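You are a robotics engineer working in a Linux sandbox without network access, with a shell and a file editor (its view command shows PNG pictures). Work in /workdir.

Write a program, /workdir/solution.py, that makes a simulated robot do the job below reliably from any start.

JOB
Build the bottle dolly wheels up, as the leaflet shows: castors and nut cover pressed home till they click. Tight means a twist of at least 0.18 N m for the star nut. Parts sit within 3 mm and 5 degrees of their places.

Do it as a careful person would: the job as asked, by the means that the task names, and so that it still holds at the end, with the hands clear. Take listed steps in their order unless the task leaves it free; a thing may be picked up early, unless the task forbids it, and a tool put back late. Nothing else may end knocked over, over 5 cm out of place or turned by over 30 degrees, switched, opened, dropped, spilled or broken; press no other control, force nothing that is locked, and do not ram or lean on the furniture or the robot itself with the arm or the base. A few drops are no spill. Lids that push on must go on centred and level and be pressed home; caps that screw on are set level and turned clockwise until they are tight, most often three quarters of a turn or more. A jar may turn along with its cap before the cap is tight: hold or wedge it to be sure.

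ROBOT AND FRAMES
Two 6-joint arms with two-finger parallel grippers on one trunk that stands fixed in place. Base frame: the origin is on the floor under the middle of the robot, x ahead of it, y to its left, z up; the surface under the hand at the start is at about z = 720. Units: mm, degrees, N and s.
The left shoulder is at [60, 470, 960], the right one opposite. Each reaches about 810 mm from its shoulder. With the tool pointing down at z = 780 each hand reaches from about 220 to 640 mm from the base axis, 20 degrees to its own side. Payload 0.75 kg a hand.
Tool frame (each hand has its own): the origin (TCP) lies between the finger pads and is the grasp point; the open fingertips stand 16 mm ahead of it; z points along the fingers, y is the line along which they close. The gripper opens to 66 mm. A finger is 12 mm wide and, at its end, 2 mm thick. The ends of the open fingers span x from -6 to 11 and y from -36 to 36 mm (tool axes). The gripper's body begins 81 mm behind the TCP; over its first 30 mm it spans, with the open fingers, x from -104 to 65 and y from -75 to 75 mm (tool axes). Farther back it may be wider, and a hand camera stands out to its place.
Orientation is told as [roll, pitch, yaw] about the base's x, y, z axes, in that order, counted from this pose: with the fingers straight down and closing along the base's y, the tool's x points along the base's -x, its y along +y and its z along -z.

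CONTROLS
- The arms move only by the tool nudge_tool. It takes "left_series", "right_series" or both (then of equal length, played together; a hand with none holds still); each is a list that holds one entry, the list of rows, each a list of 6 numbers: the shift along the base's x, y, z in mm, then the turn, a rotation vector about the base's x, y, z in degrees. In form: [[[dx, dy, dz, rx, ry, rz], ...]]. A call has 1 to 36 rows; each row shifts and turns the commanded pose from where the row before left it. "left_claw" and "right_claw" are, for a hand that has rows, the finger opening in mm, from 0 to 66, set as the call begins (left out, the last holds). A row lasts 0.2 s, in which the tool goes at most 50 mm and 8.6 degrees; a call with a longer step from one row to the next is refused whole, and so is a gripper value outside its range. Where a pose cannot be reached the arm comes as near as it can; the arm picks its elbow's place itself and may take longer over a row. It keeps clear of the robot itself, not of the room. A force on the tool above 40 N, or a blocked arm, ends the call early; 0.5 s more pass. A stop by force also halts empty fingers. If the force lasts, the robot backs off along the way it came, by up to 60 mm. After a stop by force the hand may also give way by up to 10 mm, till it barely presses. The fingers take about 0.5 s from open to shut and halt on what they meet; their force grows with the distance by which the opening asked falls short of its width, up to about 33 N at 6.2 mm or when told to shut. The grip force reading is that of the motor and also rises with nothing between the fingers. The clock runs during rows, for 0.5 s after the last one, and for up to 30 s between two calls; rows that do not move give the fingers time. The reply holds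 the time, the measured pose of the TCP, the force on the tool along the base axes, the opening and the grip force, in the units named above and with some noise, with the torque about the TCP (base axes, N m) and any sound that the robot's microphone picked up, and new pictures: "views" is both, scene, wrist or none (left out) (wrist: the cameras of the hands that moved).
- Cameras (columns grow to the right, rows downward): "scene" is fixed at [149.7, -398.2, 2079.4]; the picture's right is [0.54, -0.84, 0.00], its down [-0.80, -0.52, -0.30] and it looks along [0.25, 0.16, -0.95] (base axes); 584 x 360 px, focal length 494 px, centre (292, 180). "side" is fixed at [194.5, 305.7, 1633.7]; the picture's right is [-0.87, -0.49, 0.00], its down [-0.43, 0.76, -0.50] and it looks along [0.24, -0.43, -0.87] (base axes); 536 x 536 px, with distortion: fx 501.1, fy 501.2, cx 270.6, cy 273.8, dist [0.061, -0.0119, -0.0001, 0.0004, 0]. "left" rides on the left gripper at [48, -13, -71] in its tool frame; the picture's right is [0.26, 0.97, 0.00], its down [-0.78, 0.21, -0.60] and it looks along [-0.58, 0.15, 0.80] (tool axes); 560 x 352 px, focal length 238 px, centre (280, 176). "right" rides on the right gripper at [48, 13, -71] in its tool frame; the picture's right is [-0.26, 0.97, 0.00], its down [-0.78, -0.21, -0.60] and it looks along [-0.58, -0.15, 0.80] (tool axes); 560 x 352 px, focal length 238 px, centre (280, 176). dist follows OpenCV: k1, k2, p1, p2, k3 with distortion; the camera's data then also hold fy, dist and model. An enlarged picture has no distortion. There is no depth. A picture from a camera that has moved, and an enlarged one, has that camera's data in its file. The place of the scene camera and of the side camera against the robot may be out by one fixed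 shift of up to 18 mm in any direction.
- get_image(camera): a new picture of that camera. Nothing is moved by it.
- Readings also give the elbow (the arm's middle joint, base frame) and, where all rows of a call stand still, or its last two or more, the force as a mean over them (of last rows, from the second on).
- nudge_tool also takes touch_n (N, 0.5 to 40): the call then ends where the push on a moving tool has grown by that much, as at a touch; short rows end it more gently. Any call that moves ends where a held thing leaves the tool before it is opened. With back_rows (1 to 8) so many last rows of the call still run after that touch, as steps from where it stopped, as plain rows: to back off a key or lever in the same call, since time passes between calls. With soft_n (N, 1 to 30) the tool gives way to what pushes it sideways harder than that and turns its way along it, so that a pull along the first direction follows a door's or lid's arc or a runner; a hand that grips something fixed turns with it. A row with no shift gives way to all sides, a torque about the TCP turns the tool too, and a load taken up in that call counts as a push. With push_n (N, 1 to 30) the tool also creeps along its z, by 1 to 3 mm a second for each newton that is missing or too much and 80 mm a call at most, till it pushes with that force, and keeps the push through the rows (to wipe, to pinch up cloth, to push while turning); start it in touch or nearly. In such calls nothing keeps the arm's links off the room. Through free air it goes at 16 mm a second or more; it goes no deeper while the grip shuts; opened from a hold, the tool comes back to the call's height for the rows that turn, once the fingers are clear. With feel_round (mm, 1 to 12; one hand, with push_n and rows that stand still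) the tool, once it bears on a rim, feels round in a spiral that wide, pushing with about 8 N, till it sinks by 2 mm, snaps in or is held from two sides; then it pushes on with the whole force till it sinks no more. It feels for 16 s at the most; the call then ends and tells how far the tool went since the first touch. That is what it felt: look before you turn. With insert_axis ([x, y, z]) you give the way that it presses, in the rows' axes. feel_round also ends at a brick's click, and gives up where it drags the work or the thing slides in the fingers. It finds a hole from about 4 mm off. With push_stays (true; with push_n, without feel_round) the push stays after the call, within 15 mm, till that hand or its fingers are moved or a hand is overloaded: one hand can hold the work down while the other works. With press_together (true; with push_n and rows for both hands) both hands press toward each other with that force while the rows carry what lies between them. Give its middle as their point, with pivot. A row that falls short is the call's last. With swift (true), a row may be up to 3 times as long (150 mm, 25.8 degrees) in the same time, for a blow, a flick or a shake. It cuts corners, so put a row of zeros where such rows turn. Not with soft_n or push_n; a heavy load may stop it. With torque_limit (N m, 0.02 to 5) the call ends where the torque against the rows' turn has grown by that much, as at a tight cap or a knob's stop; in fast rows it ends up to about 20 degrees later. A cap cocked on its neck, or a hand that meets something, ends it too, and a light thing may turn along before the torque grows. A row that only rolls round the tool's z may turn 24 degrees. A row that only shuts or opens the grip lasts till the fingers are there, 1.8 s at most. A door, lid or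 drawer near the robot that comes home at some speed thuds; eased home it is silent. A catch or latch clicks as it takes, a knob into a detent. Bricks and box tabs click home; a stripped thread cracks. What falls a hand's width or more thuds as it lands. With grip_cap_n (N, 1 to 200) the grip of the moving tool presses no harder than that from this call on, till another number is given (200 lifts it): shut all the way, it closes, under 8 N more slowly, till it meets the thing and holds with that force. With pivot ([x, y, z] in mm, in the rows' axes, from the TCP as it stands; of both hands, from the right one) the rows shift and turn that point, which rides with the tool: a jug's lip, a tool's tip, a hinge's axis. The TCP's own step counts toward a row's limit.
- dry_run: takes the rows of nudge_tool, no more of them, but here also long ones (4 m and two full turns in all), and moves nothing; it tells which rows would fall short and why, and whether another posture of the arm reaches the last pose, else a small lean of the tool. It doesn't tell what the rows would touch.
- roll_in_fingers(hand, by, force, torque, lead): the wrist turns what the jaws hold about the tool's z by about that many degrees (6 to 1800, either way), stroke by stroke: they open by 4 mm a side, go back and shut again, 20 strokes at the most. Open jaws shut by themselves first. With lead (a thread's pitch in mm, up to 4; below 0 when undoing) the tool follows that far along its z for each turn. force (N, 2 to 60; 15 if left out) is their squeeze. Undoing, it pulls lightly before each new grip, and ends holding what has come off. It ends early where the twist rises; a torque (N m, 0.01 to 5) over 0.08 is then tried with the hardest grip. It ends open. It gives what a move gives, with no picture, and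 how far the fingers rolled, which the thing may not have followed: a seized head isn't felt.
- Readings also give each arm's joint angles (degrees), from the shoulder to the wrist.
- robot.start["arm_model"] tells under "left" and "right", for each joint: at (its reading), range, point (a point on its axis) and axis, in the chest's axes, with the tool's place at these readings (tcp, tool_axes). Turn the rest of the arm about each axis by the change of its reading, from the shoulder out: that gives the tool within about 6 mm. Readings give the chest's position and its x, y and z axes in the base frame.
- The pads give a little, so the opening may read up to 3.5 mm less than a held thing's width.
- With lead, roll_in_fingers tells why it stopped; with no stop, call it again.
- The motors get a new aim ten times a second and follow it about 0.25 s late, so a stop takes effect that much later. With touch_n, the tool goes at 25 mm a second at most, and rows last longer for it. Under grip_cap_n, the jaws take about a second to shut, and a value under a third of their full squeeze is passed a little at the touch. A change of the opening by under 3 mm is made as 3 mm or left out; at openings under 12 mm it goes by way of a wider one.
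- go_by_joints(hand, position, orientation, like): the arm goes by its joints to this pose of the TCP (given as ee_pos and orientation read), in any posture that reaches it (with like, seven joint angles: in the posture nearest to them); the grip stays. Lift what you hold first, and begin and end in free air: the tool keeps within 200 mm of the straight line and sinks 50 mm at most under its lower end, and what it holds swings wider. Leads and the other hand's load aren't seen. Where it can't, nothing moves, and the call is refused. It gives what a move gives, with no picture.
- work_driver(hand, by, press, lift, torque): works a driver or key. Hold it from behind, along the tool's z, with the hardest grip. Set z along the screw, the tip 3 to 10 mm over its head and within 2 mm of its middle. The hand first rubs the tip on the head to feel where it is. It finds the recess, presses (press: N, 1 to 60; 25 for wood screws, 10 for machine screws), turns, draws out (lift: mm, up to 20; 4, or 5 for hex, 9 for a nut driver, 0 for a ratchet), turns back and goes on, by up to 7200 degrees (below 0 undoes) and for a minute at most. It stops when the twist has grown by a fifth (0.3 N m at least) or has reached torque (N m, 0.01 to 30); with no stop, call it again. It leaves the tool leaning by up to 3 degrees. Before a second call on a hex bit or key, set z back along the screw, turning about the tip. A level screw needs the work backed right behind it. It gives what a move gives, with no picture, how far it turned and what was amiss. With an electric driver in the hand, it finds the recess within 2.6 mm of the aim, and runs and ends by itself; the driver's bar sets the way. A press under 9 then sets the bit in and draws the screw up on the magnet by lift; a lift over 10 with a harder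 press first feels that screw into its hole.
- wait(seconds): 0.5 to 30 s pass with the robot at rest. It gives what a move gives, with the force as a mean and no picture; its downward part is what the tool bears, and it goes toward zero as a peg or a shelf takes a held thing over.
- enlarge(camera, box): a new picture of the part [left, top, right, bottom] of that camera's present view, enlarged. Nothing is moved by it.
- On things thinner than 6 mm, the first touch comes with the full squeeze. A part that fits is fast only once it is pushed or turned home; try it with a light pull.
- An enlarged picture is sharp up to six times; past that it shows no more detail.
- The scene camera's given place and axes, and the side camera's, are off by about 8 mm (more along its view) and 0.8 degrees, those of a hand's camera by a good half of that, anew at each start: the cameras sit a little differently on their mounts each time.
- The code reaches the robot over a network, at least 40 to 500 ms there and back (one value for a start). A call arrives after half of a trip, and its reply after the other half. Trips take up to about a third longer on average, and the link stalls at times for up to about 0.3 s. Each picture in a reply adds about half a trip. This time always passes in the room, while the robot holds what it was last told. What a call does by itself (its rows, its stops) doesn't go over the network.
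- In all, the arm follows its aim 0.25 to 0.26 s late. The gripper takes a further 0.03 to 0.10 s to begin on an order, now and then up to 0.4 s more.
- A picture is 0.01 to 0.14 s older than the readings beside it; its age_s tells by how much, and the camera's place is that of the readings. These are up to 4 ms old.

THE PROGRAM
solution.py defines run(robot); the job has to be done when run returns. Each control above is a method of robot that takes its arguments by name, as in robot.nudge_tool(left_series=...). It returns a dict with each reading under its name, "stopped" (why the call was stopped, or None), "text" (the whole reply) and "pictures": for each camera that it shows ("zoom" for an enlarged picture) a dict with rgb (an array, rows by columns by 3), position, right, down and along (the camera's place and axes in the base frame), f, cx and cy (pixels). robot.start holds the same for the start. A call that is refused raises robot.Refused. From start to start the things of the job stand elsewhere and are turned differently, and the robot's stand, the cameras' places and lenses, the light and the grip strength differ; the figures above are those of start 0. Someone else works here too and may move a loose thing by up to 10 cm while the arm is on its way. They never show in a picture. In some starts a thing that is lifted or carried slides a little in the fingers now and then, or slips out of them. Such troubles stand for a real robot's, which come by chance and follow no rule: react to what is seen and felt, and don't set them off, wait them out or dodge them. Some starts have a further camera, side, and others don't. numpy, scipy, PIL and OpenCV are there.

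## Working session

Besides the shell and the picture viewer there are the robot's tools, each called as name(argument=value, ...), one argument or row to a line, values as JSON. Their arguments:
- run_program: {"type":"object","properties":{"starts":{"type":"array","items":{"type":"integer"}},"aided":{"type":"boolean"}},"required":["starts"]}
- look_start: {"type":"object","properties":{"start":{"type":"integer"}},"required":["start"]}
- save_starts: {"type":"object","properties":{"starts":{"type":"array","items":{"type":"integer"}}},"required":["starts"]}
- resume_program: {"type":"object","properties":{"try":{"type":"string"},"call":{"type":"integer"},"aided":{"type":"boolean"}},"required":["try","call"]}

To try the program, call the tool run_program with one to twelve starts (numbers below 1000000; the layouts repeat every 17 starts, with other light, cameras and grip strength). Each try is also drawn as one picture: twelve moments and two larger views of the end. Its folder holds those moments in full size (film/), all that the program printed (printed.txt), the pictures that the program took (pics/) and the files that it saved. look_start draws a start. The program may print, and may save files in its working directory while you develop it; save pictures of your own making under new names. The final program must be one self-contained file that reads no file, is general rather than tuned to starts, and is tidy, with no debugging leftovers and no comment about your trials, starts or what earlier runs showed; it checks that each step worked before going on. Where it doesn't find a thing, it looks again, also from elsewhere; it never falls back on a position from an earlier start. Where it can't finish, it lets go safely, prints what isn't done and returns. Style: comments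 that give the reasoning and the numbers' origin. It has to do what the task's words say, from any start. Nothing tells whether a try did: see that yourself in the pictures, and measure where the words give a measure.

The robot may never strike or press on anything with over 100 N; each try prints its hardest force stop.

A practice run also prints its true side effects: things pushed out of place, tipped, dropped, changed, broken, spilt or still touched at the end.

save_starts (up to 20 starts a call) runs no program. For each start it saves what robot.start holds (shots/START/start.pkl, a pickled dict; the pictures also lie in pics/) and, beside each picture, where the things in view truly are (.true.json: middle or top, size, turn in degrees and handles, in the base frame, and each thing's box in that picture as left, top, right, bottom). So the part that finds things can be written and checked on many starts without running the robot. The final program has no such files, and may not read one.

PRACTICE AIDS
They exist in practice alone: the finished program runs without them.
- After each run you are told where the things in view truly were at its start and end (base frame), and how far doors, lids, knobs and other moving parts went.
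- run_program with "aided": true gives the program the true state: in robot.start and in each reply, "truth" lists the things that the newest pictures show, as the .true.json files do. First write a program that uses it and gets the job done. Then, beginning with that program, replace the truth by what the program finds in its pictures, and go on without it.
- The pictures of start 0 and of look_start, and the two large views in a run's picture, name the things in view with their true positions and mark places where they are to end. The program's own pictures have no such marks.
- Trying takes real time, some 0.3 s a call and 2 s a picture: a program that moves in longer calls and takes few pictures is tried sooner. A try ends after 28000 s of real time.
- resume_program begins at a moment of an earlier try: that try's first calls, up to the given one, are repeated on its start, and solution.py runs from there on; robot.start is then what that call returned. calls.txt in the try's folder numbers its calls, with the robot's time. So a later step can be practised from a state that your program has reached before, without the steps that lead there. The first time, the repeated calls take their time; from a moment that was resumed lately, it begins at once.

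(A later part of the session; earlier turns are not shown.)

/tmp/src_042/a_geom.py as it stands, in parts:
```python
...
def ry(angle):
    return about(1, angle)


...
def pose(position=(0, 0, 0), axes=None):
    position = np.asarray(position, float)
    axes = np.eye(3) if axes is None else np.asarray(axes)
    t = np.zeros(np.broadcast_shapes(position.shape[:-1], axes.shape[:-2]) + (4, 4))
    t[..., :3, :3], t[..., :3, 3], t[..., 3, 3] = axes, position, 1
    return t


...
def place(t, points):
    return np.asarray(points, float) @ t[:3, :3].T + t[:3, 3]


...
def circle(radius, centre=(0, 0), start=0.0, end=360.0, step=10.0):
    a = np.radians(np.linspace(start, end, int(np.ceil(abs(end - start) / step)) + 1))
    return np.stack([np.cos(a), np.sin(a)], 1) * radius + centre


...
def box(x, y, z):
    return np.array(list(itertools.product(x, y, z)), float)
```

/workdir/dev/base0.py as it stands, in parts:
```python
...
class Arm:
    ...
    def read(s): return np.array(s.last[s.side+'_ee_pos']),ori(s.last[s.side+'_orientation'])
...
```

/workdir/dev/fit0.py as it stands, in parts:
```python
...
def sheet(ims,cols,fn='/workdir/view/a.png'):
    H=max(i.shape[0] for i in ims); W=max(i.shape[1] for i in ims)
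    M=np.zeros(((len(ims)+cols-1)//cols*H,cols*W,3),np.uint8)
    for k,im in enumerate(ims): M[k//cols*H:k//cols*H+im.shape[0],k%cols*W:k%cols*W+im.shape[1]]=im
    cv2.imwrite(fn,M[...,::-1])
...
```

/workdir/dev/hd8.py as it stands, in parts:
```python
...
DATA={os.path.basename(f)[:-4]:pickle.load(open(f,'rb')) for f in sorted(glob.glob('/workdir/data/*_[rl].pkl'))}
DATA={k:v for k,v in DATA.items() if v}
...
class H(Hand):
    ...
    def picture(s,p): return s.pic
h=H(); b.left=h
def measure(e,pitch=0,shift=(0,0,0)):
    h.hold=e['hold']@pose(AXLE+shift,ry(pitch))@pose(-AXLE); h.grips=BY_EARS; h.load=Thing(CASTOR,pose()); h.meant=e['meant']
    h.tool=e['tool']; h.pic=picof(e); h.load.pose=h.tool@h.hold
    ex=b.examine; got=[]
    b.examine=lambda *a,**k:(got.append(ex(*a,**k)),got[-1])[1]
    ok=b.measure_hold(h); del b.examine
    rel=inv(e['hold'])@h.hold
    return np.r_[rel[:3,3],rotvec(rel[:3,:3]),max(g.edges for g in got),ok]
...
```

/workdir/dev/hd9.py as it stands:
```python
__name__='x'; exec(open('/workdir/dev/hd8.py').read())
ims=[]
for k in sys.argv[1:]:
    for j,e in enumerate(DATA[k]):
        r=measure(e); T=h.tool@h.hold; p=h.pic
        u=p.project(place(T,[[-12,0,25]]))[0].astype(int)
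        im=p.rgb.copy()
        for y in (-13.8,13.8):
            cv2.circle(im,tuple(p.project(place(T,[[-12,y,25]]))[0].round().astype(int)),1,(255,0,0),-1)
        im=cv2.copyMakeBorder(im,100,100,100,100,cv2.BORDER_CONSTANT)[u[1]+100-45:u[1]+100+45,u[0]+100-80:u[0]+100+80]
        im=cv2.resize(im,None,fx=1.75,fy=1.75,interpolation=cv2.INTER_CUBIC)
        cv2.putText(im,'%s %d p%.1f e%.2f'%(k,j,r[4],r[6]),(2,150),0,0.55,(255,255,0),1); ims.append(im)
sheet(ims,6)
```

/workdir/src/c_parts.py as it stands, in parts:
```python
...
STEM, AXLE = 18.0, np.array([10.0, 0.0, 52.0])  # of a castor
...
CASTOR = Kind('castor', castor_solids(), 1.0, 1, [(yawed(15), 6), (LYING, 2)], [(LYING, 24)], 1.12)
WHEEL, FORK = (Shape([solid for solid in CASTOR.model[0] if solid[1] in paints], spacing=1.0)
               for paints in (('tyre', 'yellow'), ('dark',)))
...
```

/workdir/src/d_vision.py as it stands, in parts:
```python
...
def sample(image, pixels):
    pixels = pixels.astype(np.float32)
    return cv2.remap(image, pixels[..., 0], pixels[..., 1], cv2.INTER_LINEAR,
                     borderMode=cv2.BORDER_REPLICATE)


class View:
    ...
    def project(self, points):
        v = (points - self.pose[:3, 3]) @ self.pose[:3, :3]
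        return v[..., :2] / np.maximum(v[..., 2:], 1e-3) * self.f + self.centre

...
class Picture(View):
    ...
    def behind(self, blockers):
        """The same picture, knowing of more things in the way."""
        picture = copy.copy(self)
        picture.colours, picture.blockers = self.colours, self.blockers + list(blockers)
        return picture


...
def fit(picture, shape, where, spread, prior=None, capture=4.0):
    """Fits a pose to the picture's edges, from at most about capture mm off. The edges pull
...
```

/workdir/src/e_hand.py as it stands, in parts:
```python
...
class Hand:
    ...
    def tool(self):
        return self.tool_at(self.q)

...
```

```bash
cd /workdir && cat src/k_job.py
```

```text
# ---------------------------------------------------------------------------------------------
# The job, in the leaflet's order. Each step starts from whatever state it finds, so that it can
# simply be called again after a setback.
# ---------------------------------------------------------------------------------------------

PARTS = {ARM: 5, PLATE: 1, NUT: 1, COVER: 1, CASTOR: 5}
PITCH = 2.5  # of the stud's thread, as measured
TIGHT = 0.27  # N m: half as much again as the task asks, for the error of the reading


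class Job(Builder):
    def __init__(self, robot):
        super().__init__(robot)
        # An arm enters between the hub's wedges, whose tops are 21.4 above the slot's floor; it may
        # hang 2.5 lower than it seems. The nut sinks by only 1.5 before its thread holds it up, so it
        # has to be well centred instead.
        self.seats = [Seat(ARM, self.hub, pose(axes=rz(72 * k)) @ pose([ARM_RADIUS, 0, 0]), 24, 16.5,
                           point=(-46.2, 0, 5.2), give=0.7) for k in range(5)]
        self.seats += [Seat(PLATE, self.hub, pose(DECK * UP), 24, 19.8),
                       Seat(NUT, self.hub, pose((DECK + 15) * UP), 9, 10, slack=1.7)]
        self.vacated = []  # places in the tray that arms have left

    def free(self, kind):
        return [seat for seat in self.seats if seat.kind is kind and not seat.part]

    def take_stock(self):
        """Finds the castor tray with its parts, and the arm tray. The arms wait for the left hand."""
        self.search(RACK, 1, [(430, -380, 170)])
        self.search(TRAY, 1, [(430, 230, 170)])
        rack = self.all(RACK)[0]
        for kind in (PLATE, NUT, COVER):
            self.search(kind, 1, [(*rack.centre[:2], 140)])
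        # Fallen castors have rolled round the block.
        self.search(CASTOR, 5, [(*place(rack.pose, (x, y, 0))[:2], 115) for x in (160, -60) for y in (110, -110)])
        # The leaflet stands behind the castor tray and whatever lies beyond it.
        far = max(place(inv(rack.pose) @ t.pose, t.shape.hull)[:, 0].max() for t in [rack] + self.all(CASTOR))
        self.wall, self.floor = rack.pose @ pose([far + 12, 60, 0]), TABLE

    def find_again(self, thing):
        """Finds a thing that was dropped or moved. Someone else moves a thing by 10 cm at the most."""
        near = [(*thing.centre[:2], 130)]
        if thing is self.dolly:
            others = [t for t in self.things if t is not thing]
            self.things = list(others)
            try:
                self.search(thing.kind, 1, near)
                thing.pose = thing.kind.nearest_twin(self.things[-1].pose, thing.pose)
            finally:
                self.things = others + [thing]
            return
        hand = min((h for h in (self.left, self.right) if not h.load), key=lambda h: np.linalg.norm(h.tool[:3, 3] - thing.centre))
        for seat in self.free(thing.kind):  # it may have fallen onto its seat
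            if np.linalg.norm(self.misfit(thing, seat)[:2]) < 12:
                thing.pose = self.target(seat, thing.pose)
                thing.stray = True
                if self.inspect(hand, thing, thorough=True):
                    return
        if thing in self.things:
            self.things.remove(thing)
        known = self.all(thing.kind)
        self.search(thing.kind, PARTS[thing.kind] - len(self.mounted(thing.kind)), near)
        for found in self.all(thing.kind):
            found.stray |= found not in known

    def site_hub(self, turn=None):
        """Moves the bare hub to the best spot, with this turn or with any."""
        hand, hub, spot = self.right, self.dolly, self.best_spot()
        if turn is None and not hand.load and np.linalg.norm(spot - hub.pose[:3, 3]) < 12:
            return
        turns = range(-60, 61, 15) if turn is None else wrap(turn, 72) + np.array([0, -72, 72])
        self.move(hand, [hub], BY_STUD, [pose(spot, rz(heading(hub.pose[:3, 0]) + t)) for t in turns])
        if not self.inspect(hand, hub):
            raise Lost(hub)

    def bearing(self, hand, seat):
        """How far round the dolly a seat is from facing a hand's shoulder."""
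        centre = self.dolly.pose[:3, 3]
        return wrap(heading(self.target(seat)[:3, 3] - centre) - heading(SHOULDERS[hand.side] - centre))

    def effort(self, hand, seat, grips, frame):
        """How strained a hand is at a seat when the dolly has the pose frame: with its load, or
        else with the best of these grips."""
        tools, costs = (inv(hand.hold)[None], 0) if hand.load else (grips.tools, grips.costs)
        turns = (0,) if seat.kind.repeats == 1 else np.arange(0, 360, 30)
        ends = frame @ seat.bearer.pose @ seat.at @ pose(axes=rz(turns))[:, None] @ tools
        # It is cramped by the robot's deck on the one side, and by the leaflet on the other.
        leaflet = (inv(self.wall @ pose(axes=ry(WALL_LEAN))) @ ends)[..., 0, :] @ np.c_[PALM.hull, [1] * len(PALM.hull)].T
        cramped = (np.maximum(260 - ends[..., 0, 3], 0) + 2 * np.maximum(leaflet.max(-1) + 15, 0)) / 8
        return np.min(hand.strain(ends) + hand.strain(shifted(ends, 50 * UP)) + cramped + costs)

    def swing_dolly(self, turn):
        """Slides the dolly to its best spot and turns it by up to this much. It is taken by an arm
        or, if none is in reach, by the stud, which may slip in the fingers."""
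        dolly = self.dolly
        by_arm = Grips(30, 44, [(arm.pose @ tool, cost) for arm in self.mounted(ARM)
                                for tool, cost in zip(BY_WAIST.tools, BY_WAIST.costs)])
        for grips, most in [(by_arm, 108), (by_arm, 72), (BY_STUD, 108), (by_arm, 36)]:
            if grips is BY_STUD and self.mounted(PLATE):
                continue
            goal = pose(self.best_spot(), rz(np.clip(turn, -most, most)) @ dolly.pose[:3, :3])
            choices = [(self.choose(hand, dolly, grips, [goal]), hand) for hand in (self.left, self.right) if not hand.load]
            for _, hand in sorted((c for c in choices if c[0]), key=lambda c: c[0][0]):
                self.park(self.other(hand))
                self.grasp(hand, [dolly], grips, [goal])
                hand.load = None
                self.slide(hand, goal, 2 if grips is BY_STUD else -2)
                self.let_go(hand)
                if not self.inspect(hand, dolly):
                    raise Lost(dolly)
                return
        raise Setback('the dolly cannot be turned')

    def offer(self, hand, kind, grips):
        """The free seat that a hand can best fill. The dolly is moved if there is none, or if it has
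        got so near to other things that an arm might come to lie on them."""
        seats = self.free(kind)
        for seat in seats:
            if any(self.engaged(thing, seat) for thing in self.all(kind)):
                return seat
        for attempt in range(5):
            efforts = [self.effort(hand, seat, grips, self.dolly.pose) for seat in seats]
            spot, axes = self.best_spot(), self.dolly.pose[:3, :3]
            least, turn = min((abs(turn) / 150 + self.effort(hand, seat, grips, pose(spot, rz(turn) @ axes)), turn)
                              for turn in range(-180, 180, 6) for seat in seats)
            crowded = kind is ARM and self.leeway(self.dolly.pose[:3, 3]) < min(self.leeway(spot), 10) - 6
            if min(efforts) < max(1.4, least + 0.5) and (attempt or not crowded):
                return seats[np.argmin(efforts + np.abs([self.bearing(hand, seat) for seat in seats]) / 1000)]
            if self.mounted(ARM):
                self.swing_dolly(turn)
            else:
                self.site_hub(turn)
        raise Setback(f'no seat for the {kind.name} is in reach')

    def fetch(self, hand, seat, grips, things=None):
        """Gets a part for a seat into the fingers. One that is part way onto its seat is taken
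        where it is."""
        if not hand.load:
            self.park(self.other(hand))
            things = [t for t in self.all(seat.kind) if self.engaged(t, seat)] or things or self.all(seat.kind)
            turns = (0,) if seat.kind.repeats == 1 else range(0, 360, 30)
            self.grasp(hand, things, grips, [self.target(seat) @ pose(axes=rz(turn)) for turn in turns])
            if not self.engaged(hand.load, seat):
                self.vacated += [hand.load.pose] * (seat.kind is ARM)
                self.lift(hand)

    def bring_nearer(self, hand):
        """Moves an arm that is too far off for a proper grip to a place that another has left."""
        places = [where for where in self.vacated if self.vacant(ARM.shape, where, hand.load)]
        if not places:
            raise Setback('no arm is in reach')
        self.move(hand, self.all(ARM), ANYHOW, places[:2])

    def lay_arm(self):
        """Lays an arm on its peg, and with it turns the hub so that the next slot is in reach."""
        hand = self.left
        if hand.load and hand.grips is ANYHOW:
            self.bring_nearer(hand)
        seat = self.offer(hand, ARM, BY_SIDES)
        try:
            self.fetch(hand, seat, BY_SIDES)
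        except NoGrip:
            self.bring_nearer(hand)
            self.fetch(hand, seat, BY_SIDES)
        arm, seat = hand.load, self.offer(hand, ARM, BY_SIDES)
        self.insert(hand, seat, self.target(seat), short=1.5)
        self.lower(hand, seat)
        turns = [self.bearing(hand, other) for other in self.free(ARM) if other is not seat]
        turn = min(turns, key=abs) if turns else 0
        spot, grip = self.best_spot(), inv(self.dolly.pose) @ hand.tool
        goals = [pose(spot, rz(np.clip(turn, -rest, rest) - turn) @ self.dolly.pose[:3, :3]) for rest in range(36, 110, 6)]
        for goal in [goal for goal in goals if hand.strain(goal @ grip) < 1.5][:1]:
            self.slide(hand, goal)
        self.let_go(hand)
        self.confirm(hand, arm, seat)
        self.seats.append(Seat(CASTOR, seat.part, pose([SOCKET_X, 0, DECK - STEM]), STEM + 2, STEM - 4.5, 6.5))

    def lay_plate(self):
        hand = self.right
        seat = self.offer(hand, PLATE, BY_BOSS)
        if not hand.load:
            # The plate will hide the hub, which is then known only by the arms. These have shifted on
            # their pegs as the dolly was turned.
            self.park(self.left)
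            self.survey(hand)
        self.fetch(hand, seat, BY_BOSS)
        plate = hand.load
        self.insert(hand, seat, self.handiest(hand, seat))
        self.lower(hand, seat)
        self.let_go(hand)
        self.confirm(hand, plate, seat)

    def twist(self, hand, seat, span, push):
        """Turns the held nut clockwise by up to span, and returns whether it got tight. The hand
        bears down, so that friction holds the dolly; that gives some 0.5 N m before the dolly turns
        along, and so spares the thread. A nut that runs free reads up to 0.15 N m, the wrist's friction."""
        axis, tool, angle, torques = self.target(seat)[:3, 3], hand.tool, 0, [0.15]
        while angle < span:
            excess = torques[-1] - min(np.median(torques), 0.2)
            angles = np.linspace(angle, min(angle + (12 if excess > 0.12 else 40), span), 6)
            path = [shifted(turned(tool, -a * UP, axis), -PITCH * a / 360 * UP) for a in angles]
            hand.check(hand.press(path, push + 8 * (excess > 0.12), pace=20))
            angle, torques = angles[-1], torques + [hand.moment[2]]
            if max(min(torques[-2:]), torques[-1] - 0.2) - min(np.median(torques), 0.2) > TIGHT:
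                return True
        return False

    def screw_nut(self):
        hand, (nut,) = self.right, self.all(NUT)
        seat = self.offer(hand, NUT, UPRIGHT)
        if not self.engaged(nut, seat):
            # A nut that lay near the robot is held aslant. Its thread is only started that way.
            self.fetch(hand, seat, BY_FLANGE)
            self.insert(hand, seat, self.handiest(hand, seat, -140))
            self.twist(hand, seat, 60, 9)
        for _ in range(7):  # it takes three turns, and the wrist makes nearly one at a time
            if hand.load:
                self.let_go(hand, 25)
            rolls = hand.joints(nut.pose @ UPRIGHT.tools)[:, 5]
            wound_back = UPRIGHT.only(zip(UPRIGHT.tools, np.abs(rolls + 155) / 20))
            self.grasp(hand, [nut], wound_back)
            self.measure_hold(hand)
            if not self.sight(hand, seat) or np.linalg.norm(self.misfit(nut, seat)[:2]) > 4:
                raise Setback('the star nut is not on the stud')
            if self.twist(hand, seat, 160 - hand.q[5], 16):
                self.let_go(hand)
                self.confirm(hand, nut, seat)
                self.seats.append(Seat(COVER, seat.part, pose(14.5 * UP), 6.5, 4.3, slack=2.5))
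                return
        raise Setback('the star nut does not get tight')

    def snap_in(self, hand, seat):
        """Puts the load on its seat and presses it home: in the fingers or, if it slides in them, from
        above. The click tells that it is home."""
        part, tips = hand.load, ON_TOP[seat.kind]
        self.insert(hand, seat, self.handiest(hand, seat))
        self.bear_on(hand, seat, inv(hand.hold))
        if not hand.clicked:
            hand.relax()
            self.measure_hold(hand)
            if not self.sight(hand, seat) or np.linalg.norm(self.misfit(part, seat)[:2]) > max(seat.slack, 5):
                self.lift(hand, 25)
                raise Setback(f'the {part.kind.name} has missed its seat')
            self.let_go(hand)
            part.pose = shifted(self.target(seat, part.pose), seat.entered / 2 * UP)
            if not self.inspect(hand, part) or not self.sight(hand, seat):
                raise Lost(part)
            choice = self.engaged(part, seat) and self.choose(hand, part, tips)
            if choice:
                self.reach_for(hand, part, tips, choice[1])
                hand.shift(-TIP_GAP * UP, pace=2.5)
                self.bear_on(hand, seat, backed(choice[1], -TIP_GAP))
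        if hand.clicked:
            self.count_in(part, seat, self.target(seat, part.pose))
        self.let_go(hand)
        if not seat.part:
            raise Setback(f'the {part.kind.name} does not click')

    def fit_cover(self):
        hand = self.right
        seat = self.offer(hand, COVER, UPRIGHT)
        try:
            self.fetch(hand, seat, BY_RIM)
        except NoGrip:
            self.drag(hand, *self.all(COVER), BY_RIM)
            self.fetch(hand, seat, BY_RIM)
        self.snap_in(hand, seat)

    def clearings(self, castor):
        """Poses for a castor in the open: on the block or in the other half of its tray, whichever is
        handier. It can rest on an ear, on its back, or on its wheel and stem; the two nearest of these
        attitudes are offered."""
        spots = np.vstack([box((-50, -75, -100), (-45, 0, 45), (TRAY_FLOOR,)), box((72,), (-45, 0, 45), (24,))])
        costs, spots = np.abs(spots[:, 1]) / 5, place(self.all(RACK)[0].pose, spots)
        costs += np.abs(spots[:, 0] - 390) / 2
        for other in self.all(CASTOR):
            costs += (other is not castor) * 3 * np.maximum(95 - np.linalg.norm(spots - other.centre, axis=1), 0)
        spot = spots[np.argmin(costs)]
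        rests = sorted((rx(90), rx(-90), ry(-94), ry(65)), key=lambda rest: -rest[2] @ castor.pose[2, :3])
        return [pose(spot - [*(axes @ castor.shape.centre)[:2], (castor.shape.hull @ axes[2]).min()], axes)
                for axes in yawed(30, rests[:2])]

    def next_castor(self):
        """The castor that is the least trouble, the hand that picks it up, and its grips. One that
        lies is taken by its stem and passed to the other hand; if its stem is hard to get at, it is
        first moved into the open."""
        options = []
        for hand, castor in itertools.product((self.left, self.right), self.all(CASTOR)):
            begun = [seat for seat in self.free(CASTOR) if self.engaged(castor, seat)]
            for grips, trouble in [(BY_EARS, 0), (BY_STEM, 6)] + [(grips, 11) for grips in ROUGH]:
                if trouble - 100 * len(begun) < min((option[0] for option in options), default=np.inf):
                    choice = self.choose(hand, castor, grips, self.clearings(castor) if grips in ROUGH else None)
                    if choice:
                        options.append((choice[0] + trouble - 100 * len(begun), castor, hand, grips))
        if not options:
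            raise NoGrip('no castor can be gripped as it lies')
        return min(options, key=lambda option: option[0])[1:]

    def fit_castor(self):
        holder = next((hand for hand in (self.left, self.right) if hand.load), None)
        castor, hand, grips = (holder.load, holder, holder.grips) if holder else self.next_castor()
        if grips in ROUGH:
            self.move(hand, [castor], grips, self.clearings(castor))
            grips = BY_STEM
        fitter = hand if grips is BY_EARS else self.other(hand)
        seat = self.offer(fitter, CASTOR, self.usable(hand, castor, grips) if grips is BY_EARS and not holder else BY_EARS)
        if grips is BY_STEM:
            if not hand.load:
                self.park(fitter)
                self.grasp(hand, [castor], BY_STEM)
                self.lift(hand)
            self.hand_over(hand, BY_EARS, self.target(seat))
        self.fetch(fitter, seat, BY_EARS, [castor])
        self.snap_in(fitter, self.offer(fitter, CASTOR, BY_EARS))

    def handiest(self, hand, seat, roll=0):
        """A seat's pose; for a round part, turned so that the wrist is nearest to a roll."""
        targets = self.target(seat) @ pose(axes=rz((0,) if seat.kind.repeats == 1 else np.arange(0, 360, 5)))
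        tools = targets @ inv(hand.hold)
        return targets[np.argmin(hand.strain(tools) + np.abs(hand.joints(tools)[:, 5] - roll) / 100)]

    def persist(self, step, *arguments):
        """Tries a step till it works, finding again whatever gets lost on the way. A load with which
        it has failed twice is put down, to be taken afresh."""
        lost, failures = [], 0
        for attempts_left in range(9, -1, -1):
            try:
                while lost:
                    self.find_again(lost[-1])
                    lost.pop()
                if failures == 2:
                    failures = 0
                    self.withdraw(self.left if self.left.load else self.right)
                return step(*arguments)
            except (Setback, self.robot.Refused) as setback:
                if not attempts_left:
                    raise
                if not isinstance(setback, Lost):
                    failures = failures + 1 if self.left.load or self.right.load else 0
                elif setback.thing not in lost:
                    lost.append(setback.thing)

    def add(self, kind, count):
        """Fits one more part of a kind, unless so many are on already."""
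        steps = {ARM: self.lay_arm, PLATE: self.lay_plate, NUT: self.screw_nut, COVER: self.fit_cover,
                 CASTOR: self.fit_castor}
        if len(self.mounted(kind)) < count:
            steps[kind]()

    def work(self):
        self.persist(self.calibrate, self.right)
        self.persist(self.take_stock)
        self.persist(self.site_hub)
        self.persist(self.calibrate, self.left)
        self.persist(self.search, ARM, 5, [(*self.all(TRAY)[0].centre[:2], 140)])
        for kind, count in PARTS.items():
            for k in range(count):
                self.persist(self.add, kind, k + 1)

    def withdraw(self, hand):
        """Leaves a load on its seat or in a tray, and takes the hand out of the way."""
        thing = hand.load
        if thing and any(self.engaged(thing, seat) for seat in self.free(thing.kind)):
            self.let_go(hand)
        elif thing:
            trays = [] if thing is self.dolly else self.all(TRAY) + self.all(RACK)
            spots = [place(tray.pose, box((-90, -45), (-45, 0, 45), (TRAY_FLOOR,))) for tray in trays]
            if thing.kind is not CASTOR:  # which came out of a hole, or would topple off the block
                spots.append([*thing.source[:2, 3], place(thing.source, thing.shape.hull)[:, 2].min()])
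            turns = yawed(30, [rot(swing(hand.tool[:3, 2], -UP)) @ thing.pose[:3, :3]]) + [thing.source[:3, :3]]
            targets = [pose(spot - [0, 0, (thing.shape.hull @ axes[2]).min()], axes) for spot in np.vstack(spots) for axes in turns]
            self.put_down(hand, [where for where in targets if self.vacant(thing.shape, where, thing)])
        self.park(hand)


def run(robot):
    job = Job(robot)
    try:
        job.work()
    except (Setback, robot.Refused) as setback:
        print('Cannot finish:', setback)
    for hand in (job.left, job.right):
        try:
            job.withdraw(hand)
        except (Setback, robot.Refused) as setback:
            print(f'The {hand.side} hand stays where it is:', setback)
    missing = [f'{count - len(job.mounted(kind))} x {kind.name}' for kind, count in PARTS.items()
               if len(job.mounted(kind)) < count]
    print('Not fitted: ' + ', '.join(missing) if missing else 'The dolly is built.')
```

```bash
cd /workdir && time python3 dev/hd8.py && python3 dev/hd9.py 68_l 84_l
```

```text
68_l pitch [-0.5 -4.2 -2.8 -2.7 -2.8 -0.  -0.1 -0.7 -1.  -1.  -0.  -0.2  2.4  2.1  1.9  2.1  2.1  2.2] 
     tipx [ 1.2  4.4  3.2  3.1  3.2  0.8  0.9  1.3  1.6  1.6  0.7  1.  -0.6 -0.3 -0.1 -0.3 -0.3 -0.3] 
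     e    [0.72 0.69 0.74 0.72 0.71 0.7  0.68 0.7  0.71 0.7  0.69 0.7  0.68 0.71 0.7  0.7  0.69 0.7 ] y sd 0.20 z sd 0.79
68_r pitch [ 0.3  0.4  0.4 -4.5 -3.6 -3.6  4.   3.8  3.8  3.5  3.9  3.8] 
     tipx [ 0.5  0.3  0.3  5.8  4.9  4.9 -1.8 -1.7 -1.7 -1.4 -1.8 -1.7] 
     e    [0.62 0.66 0.67 0.63 0.64 0.68 0.69 0.7  0.68 0.68 0.7  0.67] y sd 0.14 z sd 0.81
73_r pitch [5.5 5.4 5.7 5.6 5.8 5.8 6.2 5.6 5.4 5.8 5.6 5.6] 
     tipx [-3.1 -2.9 -3.1 -3.1 -3.3 -3.4 -3.6 -3.2 -3.1 -3.3 -3.2 -3.2] 
     e    [0.68 0.65 0.68 0.69 0.68 0.71 0.65 0.67 0.68 0.66 0.65 0.65] y sd 0.08 z sd 0.09
79_r pitch [-0.2  0.1  0.3 -0.1  0.1  0.1  0.3  0.1  0.1 -0.2  0.1 -0.2] 
     tipx [ 0.5  0.1  0.   0.4  0.2  0.2 -0.   0.1  0.2  0.5  0.1  0.4] 
     e    [0.69 0.7  0.7  0.71 0.74 0.75 0.7  0.72 0.71 0.73 0.69 0.69] y sd 0.06 z sd 0.05
81_l pitch [-0.   0.1  0.1  0.2  0.1  0.1 -0.  -0.1 -0.1 -0.1  0.1  0.1 -0.1 -0.1 -0.   0.2  0.  -0. ] 
     tipx [1.7 1.5 1.5 1.5 1.5 1.5 1.7 1.7 1.7 1.8 1.5 1.5 1.6 1.7 1.6 1.5 1.6 1.6] 
     e    [0.7  0.73 0.76 0.76 0.75 0.72 0.73 0.75 0.72 0.72 0.69 0.7  0.7  0.69 0.72 0.72 0.71 0.71] y sd 0.05 z sd 0.02
84_l pitch [-6.1 -5.1 -2.9  0.  -0.3 -0.6 -0.8 -0.9 -1.  -0.1 -0.1 -0.9 -0.8 -0.5 -0.2 -0.2 -0.3] 
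     tipx [ 1.9  1.  -1.1 -3.7 -3.4 -3.1 -3.  -3.  -2.8 -3.6 -3.6 -2.9 -2.9 -3.3 -3.5 -3.6 -3.4] 
     e    [0.64 0.62 0.69 0.71 0.65 0.68 0.7  0.7  0.67 0.63 0.66 0.66 0.67 0.67 0.67 0.68 0.67] y sd 0.14 z sd 0.22
84_r pitch [-0.2 -0.1  0.1 -0.   0.2 -0.1  0.3  0.2  0.  -0.   0.1 -0.2] 
     tipx [1.4 1.2 1.1 1.2 0.9 1.2 0.9 1.  1.2 1.2 1.  1.3] 
     e    [0.66 0.67 0.68 0.67 0.73 0.75 0.7  0.69 0.7  0.69 0.7  0.67] y sd 0.10 z sd 0.06
89_r pitch [-0.2  0.3  0.4  0.5  4.2  4.2  7.3  7.   6.9  6.9  7.   7. ] 
     tipx [ 0.6  0.1  0.1  0.1 -2.  -2.  -3.9 -3.7 -3.6 -3.6 -3.6 -3.6] 
     e    [0.68 0.69 0.71 0.69 0.74 0.78 0.71 0.72 0.72 0.74 0.71 0.69] y sd 0.07 z sd 1.64
90_l pitch [-7.1 -6.6 -6.4 -6.5  0.2 -0.1  2.1  2.1  1.8  2.1  1.9  1.5  3.6  3.4  4.1  3.8  3.6] 
     tipx [ 5.9  5.5  5.3  5.4 -0.5 -0.2 -1.3 -1.3 -1.  -1.2 -1.1 -0.8 -1.9 -2.  -2.6 -2.2 -2.1] 
     e    [0.64 0.63 0.65 0.62 0.66 0.69 0.66 0.67 0.63 0.62 0.62 0.62 0.65 0.65 0.59 0.64 0.68] y sd 0.27 z sd 1.26
94_l pitch [-1.3 -7.4 -6.6 -6.1 -0.6 -0.4 -0.8 -1.7 -1.7 -2.2 -0.1 -0.9 -1.9 -1.9 -2.  -0.8 -1.5 -1.8] 
     tipx [ 0.9  6.5  5.8  5.3  0.4  0.1  0.5  1.2  1.2  1.7 -0.2  0.7  1.5  1.5  1.5  0.4  1.   1.3] 
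     e    [0.64 0.6  0.61 0.59 0.68 0.67 0.66 0.67 0.63 0.65 0.66 0.64 0.63 0.68 0.66 0.62 0.67 0.65] y sd 0.30 z sd 0.27
94_r pitch [3.7 3.8 6.7 9.8 9.5 9.2 9.7 9.5 9.5 9.5 9.6 9.6] 
     tipx [-2.1 -2.3 -4.2 -6.2 -6.2 -6.  -6.3 -6.1 -6.1 -6.1 -6.1 -6. ] 
     e    [0.67 0.67 0.68 0.69 0.73 0.74 0.71 0.71 0.71 0.7  0.69 0.71] y sd 0.08 z sd 0.92
97_r pitch [0.3 0.5 0.4 0.4 0.7 0.5 0.7 0.7 0.5 0.4 0.6 0.5] 
     tipx [0.8 0.6 0.7 0.7 0.5 0.6 0.5 0.5 0.7 0.8 0.6 0.7] 
     e    [0.69 0.71 0.71 0.71 0.76 0.77 0.75 0.75 0.75 0.72 0.72 0.71] y sd 0.05 z sd 0.02
99_r pitch [1.2 0.8 1.1 1.4 1.1 1.1 1.3 1.2 1.2 1.2 1.2 1.2] 
     tipx [-1.5 -1.4 -1.5 -1.6 -1.6 -1.5 -1.7 -1.7 -1.7 -1.6 -1.7 -1.5] 
     e    [0.67 0.62 0.68 0.67 0.72 0.73 0.67 0.67 0.71 0.72 0.66 0.65] y sd 0.05 z sd 0.06
real	0m17.372s
user	0m33.281s
sys	0m0.183s
```

View /workdir/view/a.png

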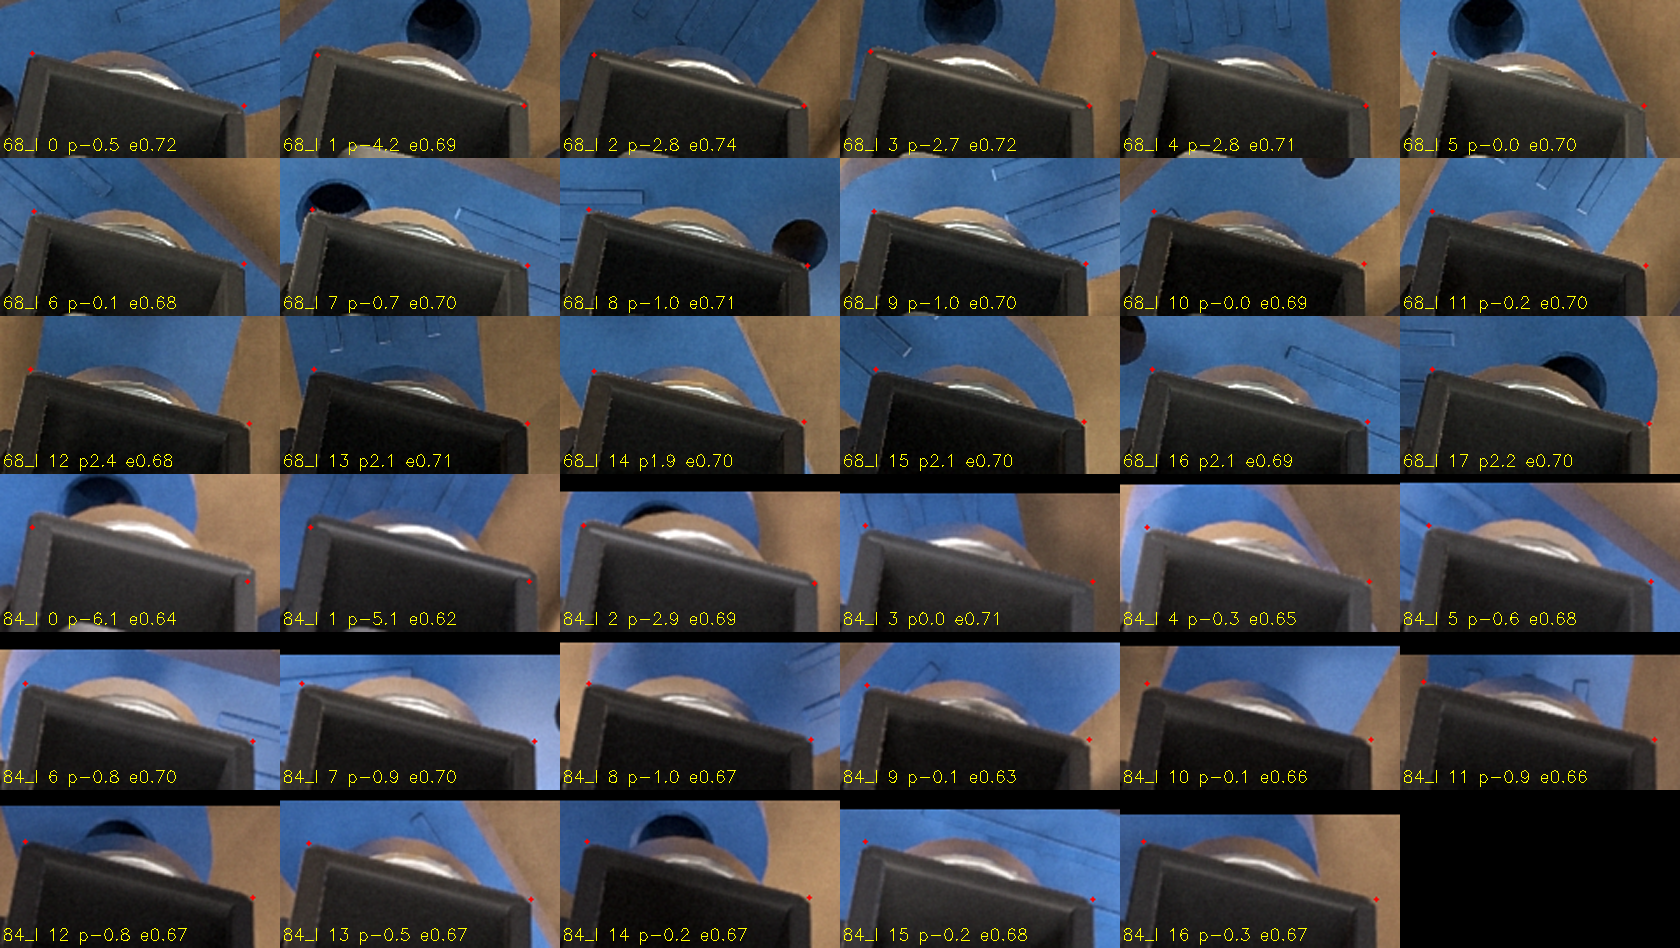

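```bash
cd /workdir && cat > dev/hd11.py <<'EOF'
__name__='x'; exec(open('/workdir/dev/hd8.py').read())
import builtins
def make(wc=2.0,sc=0.08,sl=0.25,n=6,ears=1.0,passes=2,final=True):
    def castor_from_behind(picture, guesses, spread):
        where = max((fit(picture.behind([(FORK, guess)]), WHEEL, guess, spread) for guess in guesses),
                    key=lambda sighting: sighting.score).pose
        turns = pose(AXLE, ry(np.arange(-30, 30, 0.2))) @ pose(-AXLE)
        for settled in (False, True)[:passes]:
            where = fit(picture, CASTOR.shape, where, spread, capture=0).pose if settled else where
            ys=np.arange(-12.5,12.6,1)
            edges = np.array([place(where @ turn, box((-12,), ys, (25,))) for turn in turns])
            log = sample(picture.log, picture.project(edges)) - np.log(0.4*picture.white+25)
            layers = np.stack([log.max(2), np.ptp(log,axis=2)],-1)
            c=np.cumsum(layers,0)
            steps=((c[2*n:]-c[n:-n])-(c[n:-n]-c[:-2*n]))/n   # index k: between k+n and k+n+1
            w=np.where(np.abs(ys)>11,ears,1)
            s=(np.tanh(steps/[sl,sc])@[1,wc])@w/w.sum()
            G['last']=s
            where = where @ turns[n + s.argmax()]
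        return where
    return castor_from_behind
G={}
def run(show=True,**k):
    globals()['castor_from_behind']=make(**k)
    tot=[]
    for name,seq in DATA.items():
        R=np.array([measure(e) for e in seq])
        d=np.abs(np.diff(R[:,0])); tot+=list(d)
        if show: print(name,'pitch',R[:,4].round(1),'\n     tipx',R[:,0].round(1))
    tot=np.array(tot); print(k,'jumps>1: %d  mean small %.3f'%((tot>1).sum(),tot[tot<=1].mean()))
run(sl=0.4,sc=0.15)
EOF
python3 dev/hd11.py
```

```text
68_l pitch [-0.5 -0.2 -0.1 -2.7  0.  -0.  -0.1 -0.6 -1.  -1.   0.  -0.3  2.4  2.1  2.   2.1  2.1  2.2] 
     tipx [ 1.2  0.9  0.8  3.1  0.8  0.7  0.9  1.2  1.6  1.6  0.6  1.  -0.6 -0.3 -0.3 -0.3 -0.3 -0.4]
68_r pitch [ 0.2  0.4  0.4 -4.4 -3.6 -3.6 -4.7  3.8  3.8  3.5  3.9  3.8] 
     tipx [ 0.5  0.2  0.3  5.8  4.9  4.9  6.  -1.7 -1.7 -1.4 -1.8 -1.7]
73_r pitch [ 5.5  5.4  5.7 -2.5 -0.2  5.8  6.2  5.6  5.4  5.8  5.6  5.6] 
     tipx [-3.1 -2.9 -3.1  4.   1.9 -3.4 -3.6 -3.2 -3.1 -3.3 -3.2 -3.2]
79_r pitch [-0.5  0.2  0.3 -0.2  0.1  0.1  0.3  0.1  0.1 -0.3  0.1 -0.2] 
     tipx [0.7 0.1 0.  0.5 0.2 0.2 0.  0.1 0.2 0.5 0.2 0.4]
81_l pitch [-0.   0.1  0.1  0.2  0.1  0.1 -0.  -0.1 -0.2 -0.1  0.2  0.1 -0.  -0.1 -0.   0.2  0.1 -0. ] 
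     tipx [1.7 1.5 1.5 1.5 1.5 1.5 1.7 1.7 1.8 1.8 1.4 1.5 1.6 1.7 1.6 1.5 1.6 1.6]
84_l pitch [-0.1  0.1  0.1  0.  -0.2 -0.6 -0.8 -0.8 -1.   0.4 -0.1 -0.8 -0.8 -0.5 -0.2 -0.2 -0.3] 
     tipx [-3.6 -3.7 -3.8 -3.7 -3.5 -3.2 -3.  -3.  -2.8 -4.1 -3.6 -3.  -2.9 -3.3 -3.5 -3.6 -3.4]
84_r pitch [-0.2 -0.1  0.  -0.   0.2 -0.1  0.3  0.2 -0.  -0.   0.1 -0.2] 
     tipx [1.4 1.2 1.1 1.2 0.9 1.2 0.9 1.  1.2 1.2 1.  1.3]
89_r pitch [-0.1  0.3  0.4 -6.8 -2.  -2.3  7.3  7.   6.9  7.   7.   7. ] 
     tipx [ 0.6  0.1  0.1  6.6  3.5  3.9 -3.9 -3.7 -3.6 -3.6 -3.6 -3.6]
90_l pitch [-0.4 -6.6 -6.4 -0.2  0.3 -0.1  2.1  2.1  1.8  2.1  1.9  1.9  3.6  3.4  4.1  3.8  3.6] 
     tipx [-0.1  5.5  5.3 -0.2 -0.6 -0.2 -1.3 -1.3 -1.  -1.2 -1.1 -1.1 -1.9 -2.  -2.6 -2.2 -2. ]
94_l pitch [-1.3 -0.7 -0.7 -6.4 -0.6 -0.3 -0.8 -1.7 -1.7 -2.   0.  -0.9 -1.9 -1.9 -2.  -0.9 -1.5 -1.8] 
     tipx [ 0.9  0.5  0.4  5.6  0.3  0.1  0.5  1.2  1.2  1.6 -0.3  0.7  1.5  1.5  1.5  0.5  1.   1.3]
94_r pitch [3.6 3.8 6.7 0.4 2.9 2.4 2.8 9.5 9.5 9.5 9.5 9.6] 
     tipx [-2.  -2.2 -4.1  2.  -0.4 -0.1 -0.3 -6.1 -6.1 -6.1 -6.1 -6.1]
97_r pitch [0.3 0.6 0.4 0.4 0.7 0.5 0.7 0.7 0.5 0.4 0.6 0.5] 
     tipx [0.8 0.6 0.7 0.7 0.5 0.6 0.5 0.5 0.7 0.8 0.6 0.7]
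99_r pitch [  1.2   0.8   1.1  -9.6 -10.1  -7.6   1.3   1.2   1.2   1.2   1.1   1.2] 
     tipx [-1.5 -1.4 -1.5  8.2  8.6  6.3 -1.7 -1.7 -1.7 -1.5 -1.7 -1.5]
{'sl': 0.4, 'sc': 0.15} jumps>1: 27  mean small 0.202
```

```bash
cd /workdir && cat > dev/hd12.py <<'EOF'
__name__='x'; exec(open('/workdir/dev/hd8.py').read())
ims=[]
for k,js in (('68_r',(2,3,4,6)),('73_r',(3,4)),('89_r',(3,4)),('94_r',(3,5)),('99_r',(3,4,5)),('90_l',(1,2,14)),('94_l',(3,9,10)),('68_l',(3,))):
    for j in js:
        e=DATA[k][j]
        r=measure(e); T=h.tool@h.hold; p=h.pic
        u=p.project(place(T,[[-12,0,25]]))[0].astype(int)
        im=p.rgb.copy()
        for y in (-13.8,13.8):
            cv2.circle(im,tuple(p.project(place(T,[[-12,y,25]]))[0].round().astype(int)),1,(255,0,0),-1)
        im=cv2.copyMakeBorder(im,100,100,100,100,cv2.BORDER_CONSTANT)[u[1]+100-45:u[1]+100+55,u[0]+100-80:u[0]+100+80]
        im=cv2.resize(im,None,fx=2.5,fy=2.5,interpolation=cv2.INTER_CUBIC)
        cv2.putText(im,'%s %d p%.1f e%.2f'%(k,j,r[4],r[6]),(2,240),0,0.55,(255,255,0),1); ims.append(im)
sheet(ims,4)
EOF
python3 dev/hd12.py
```

```text
(no output)
```

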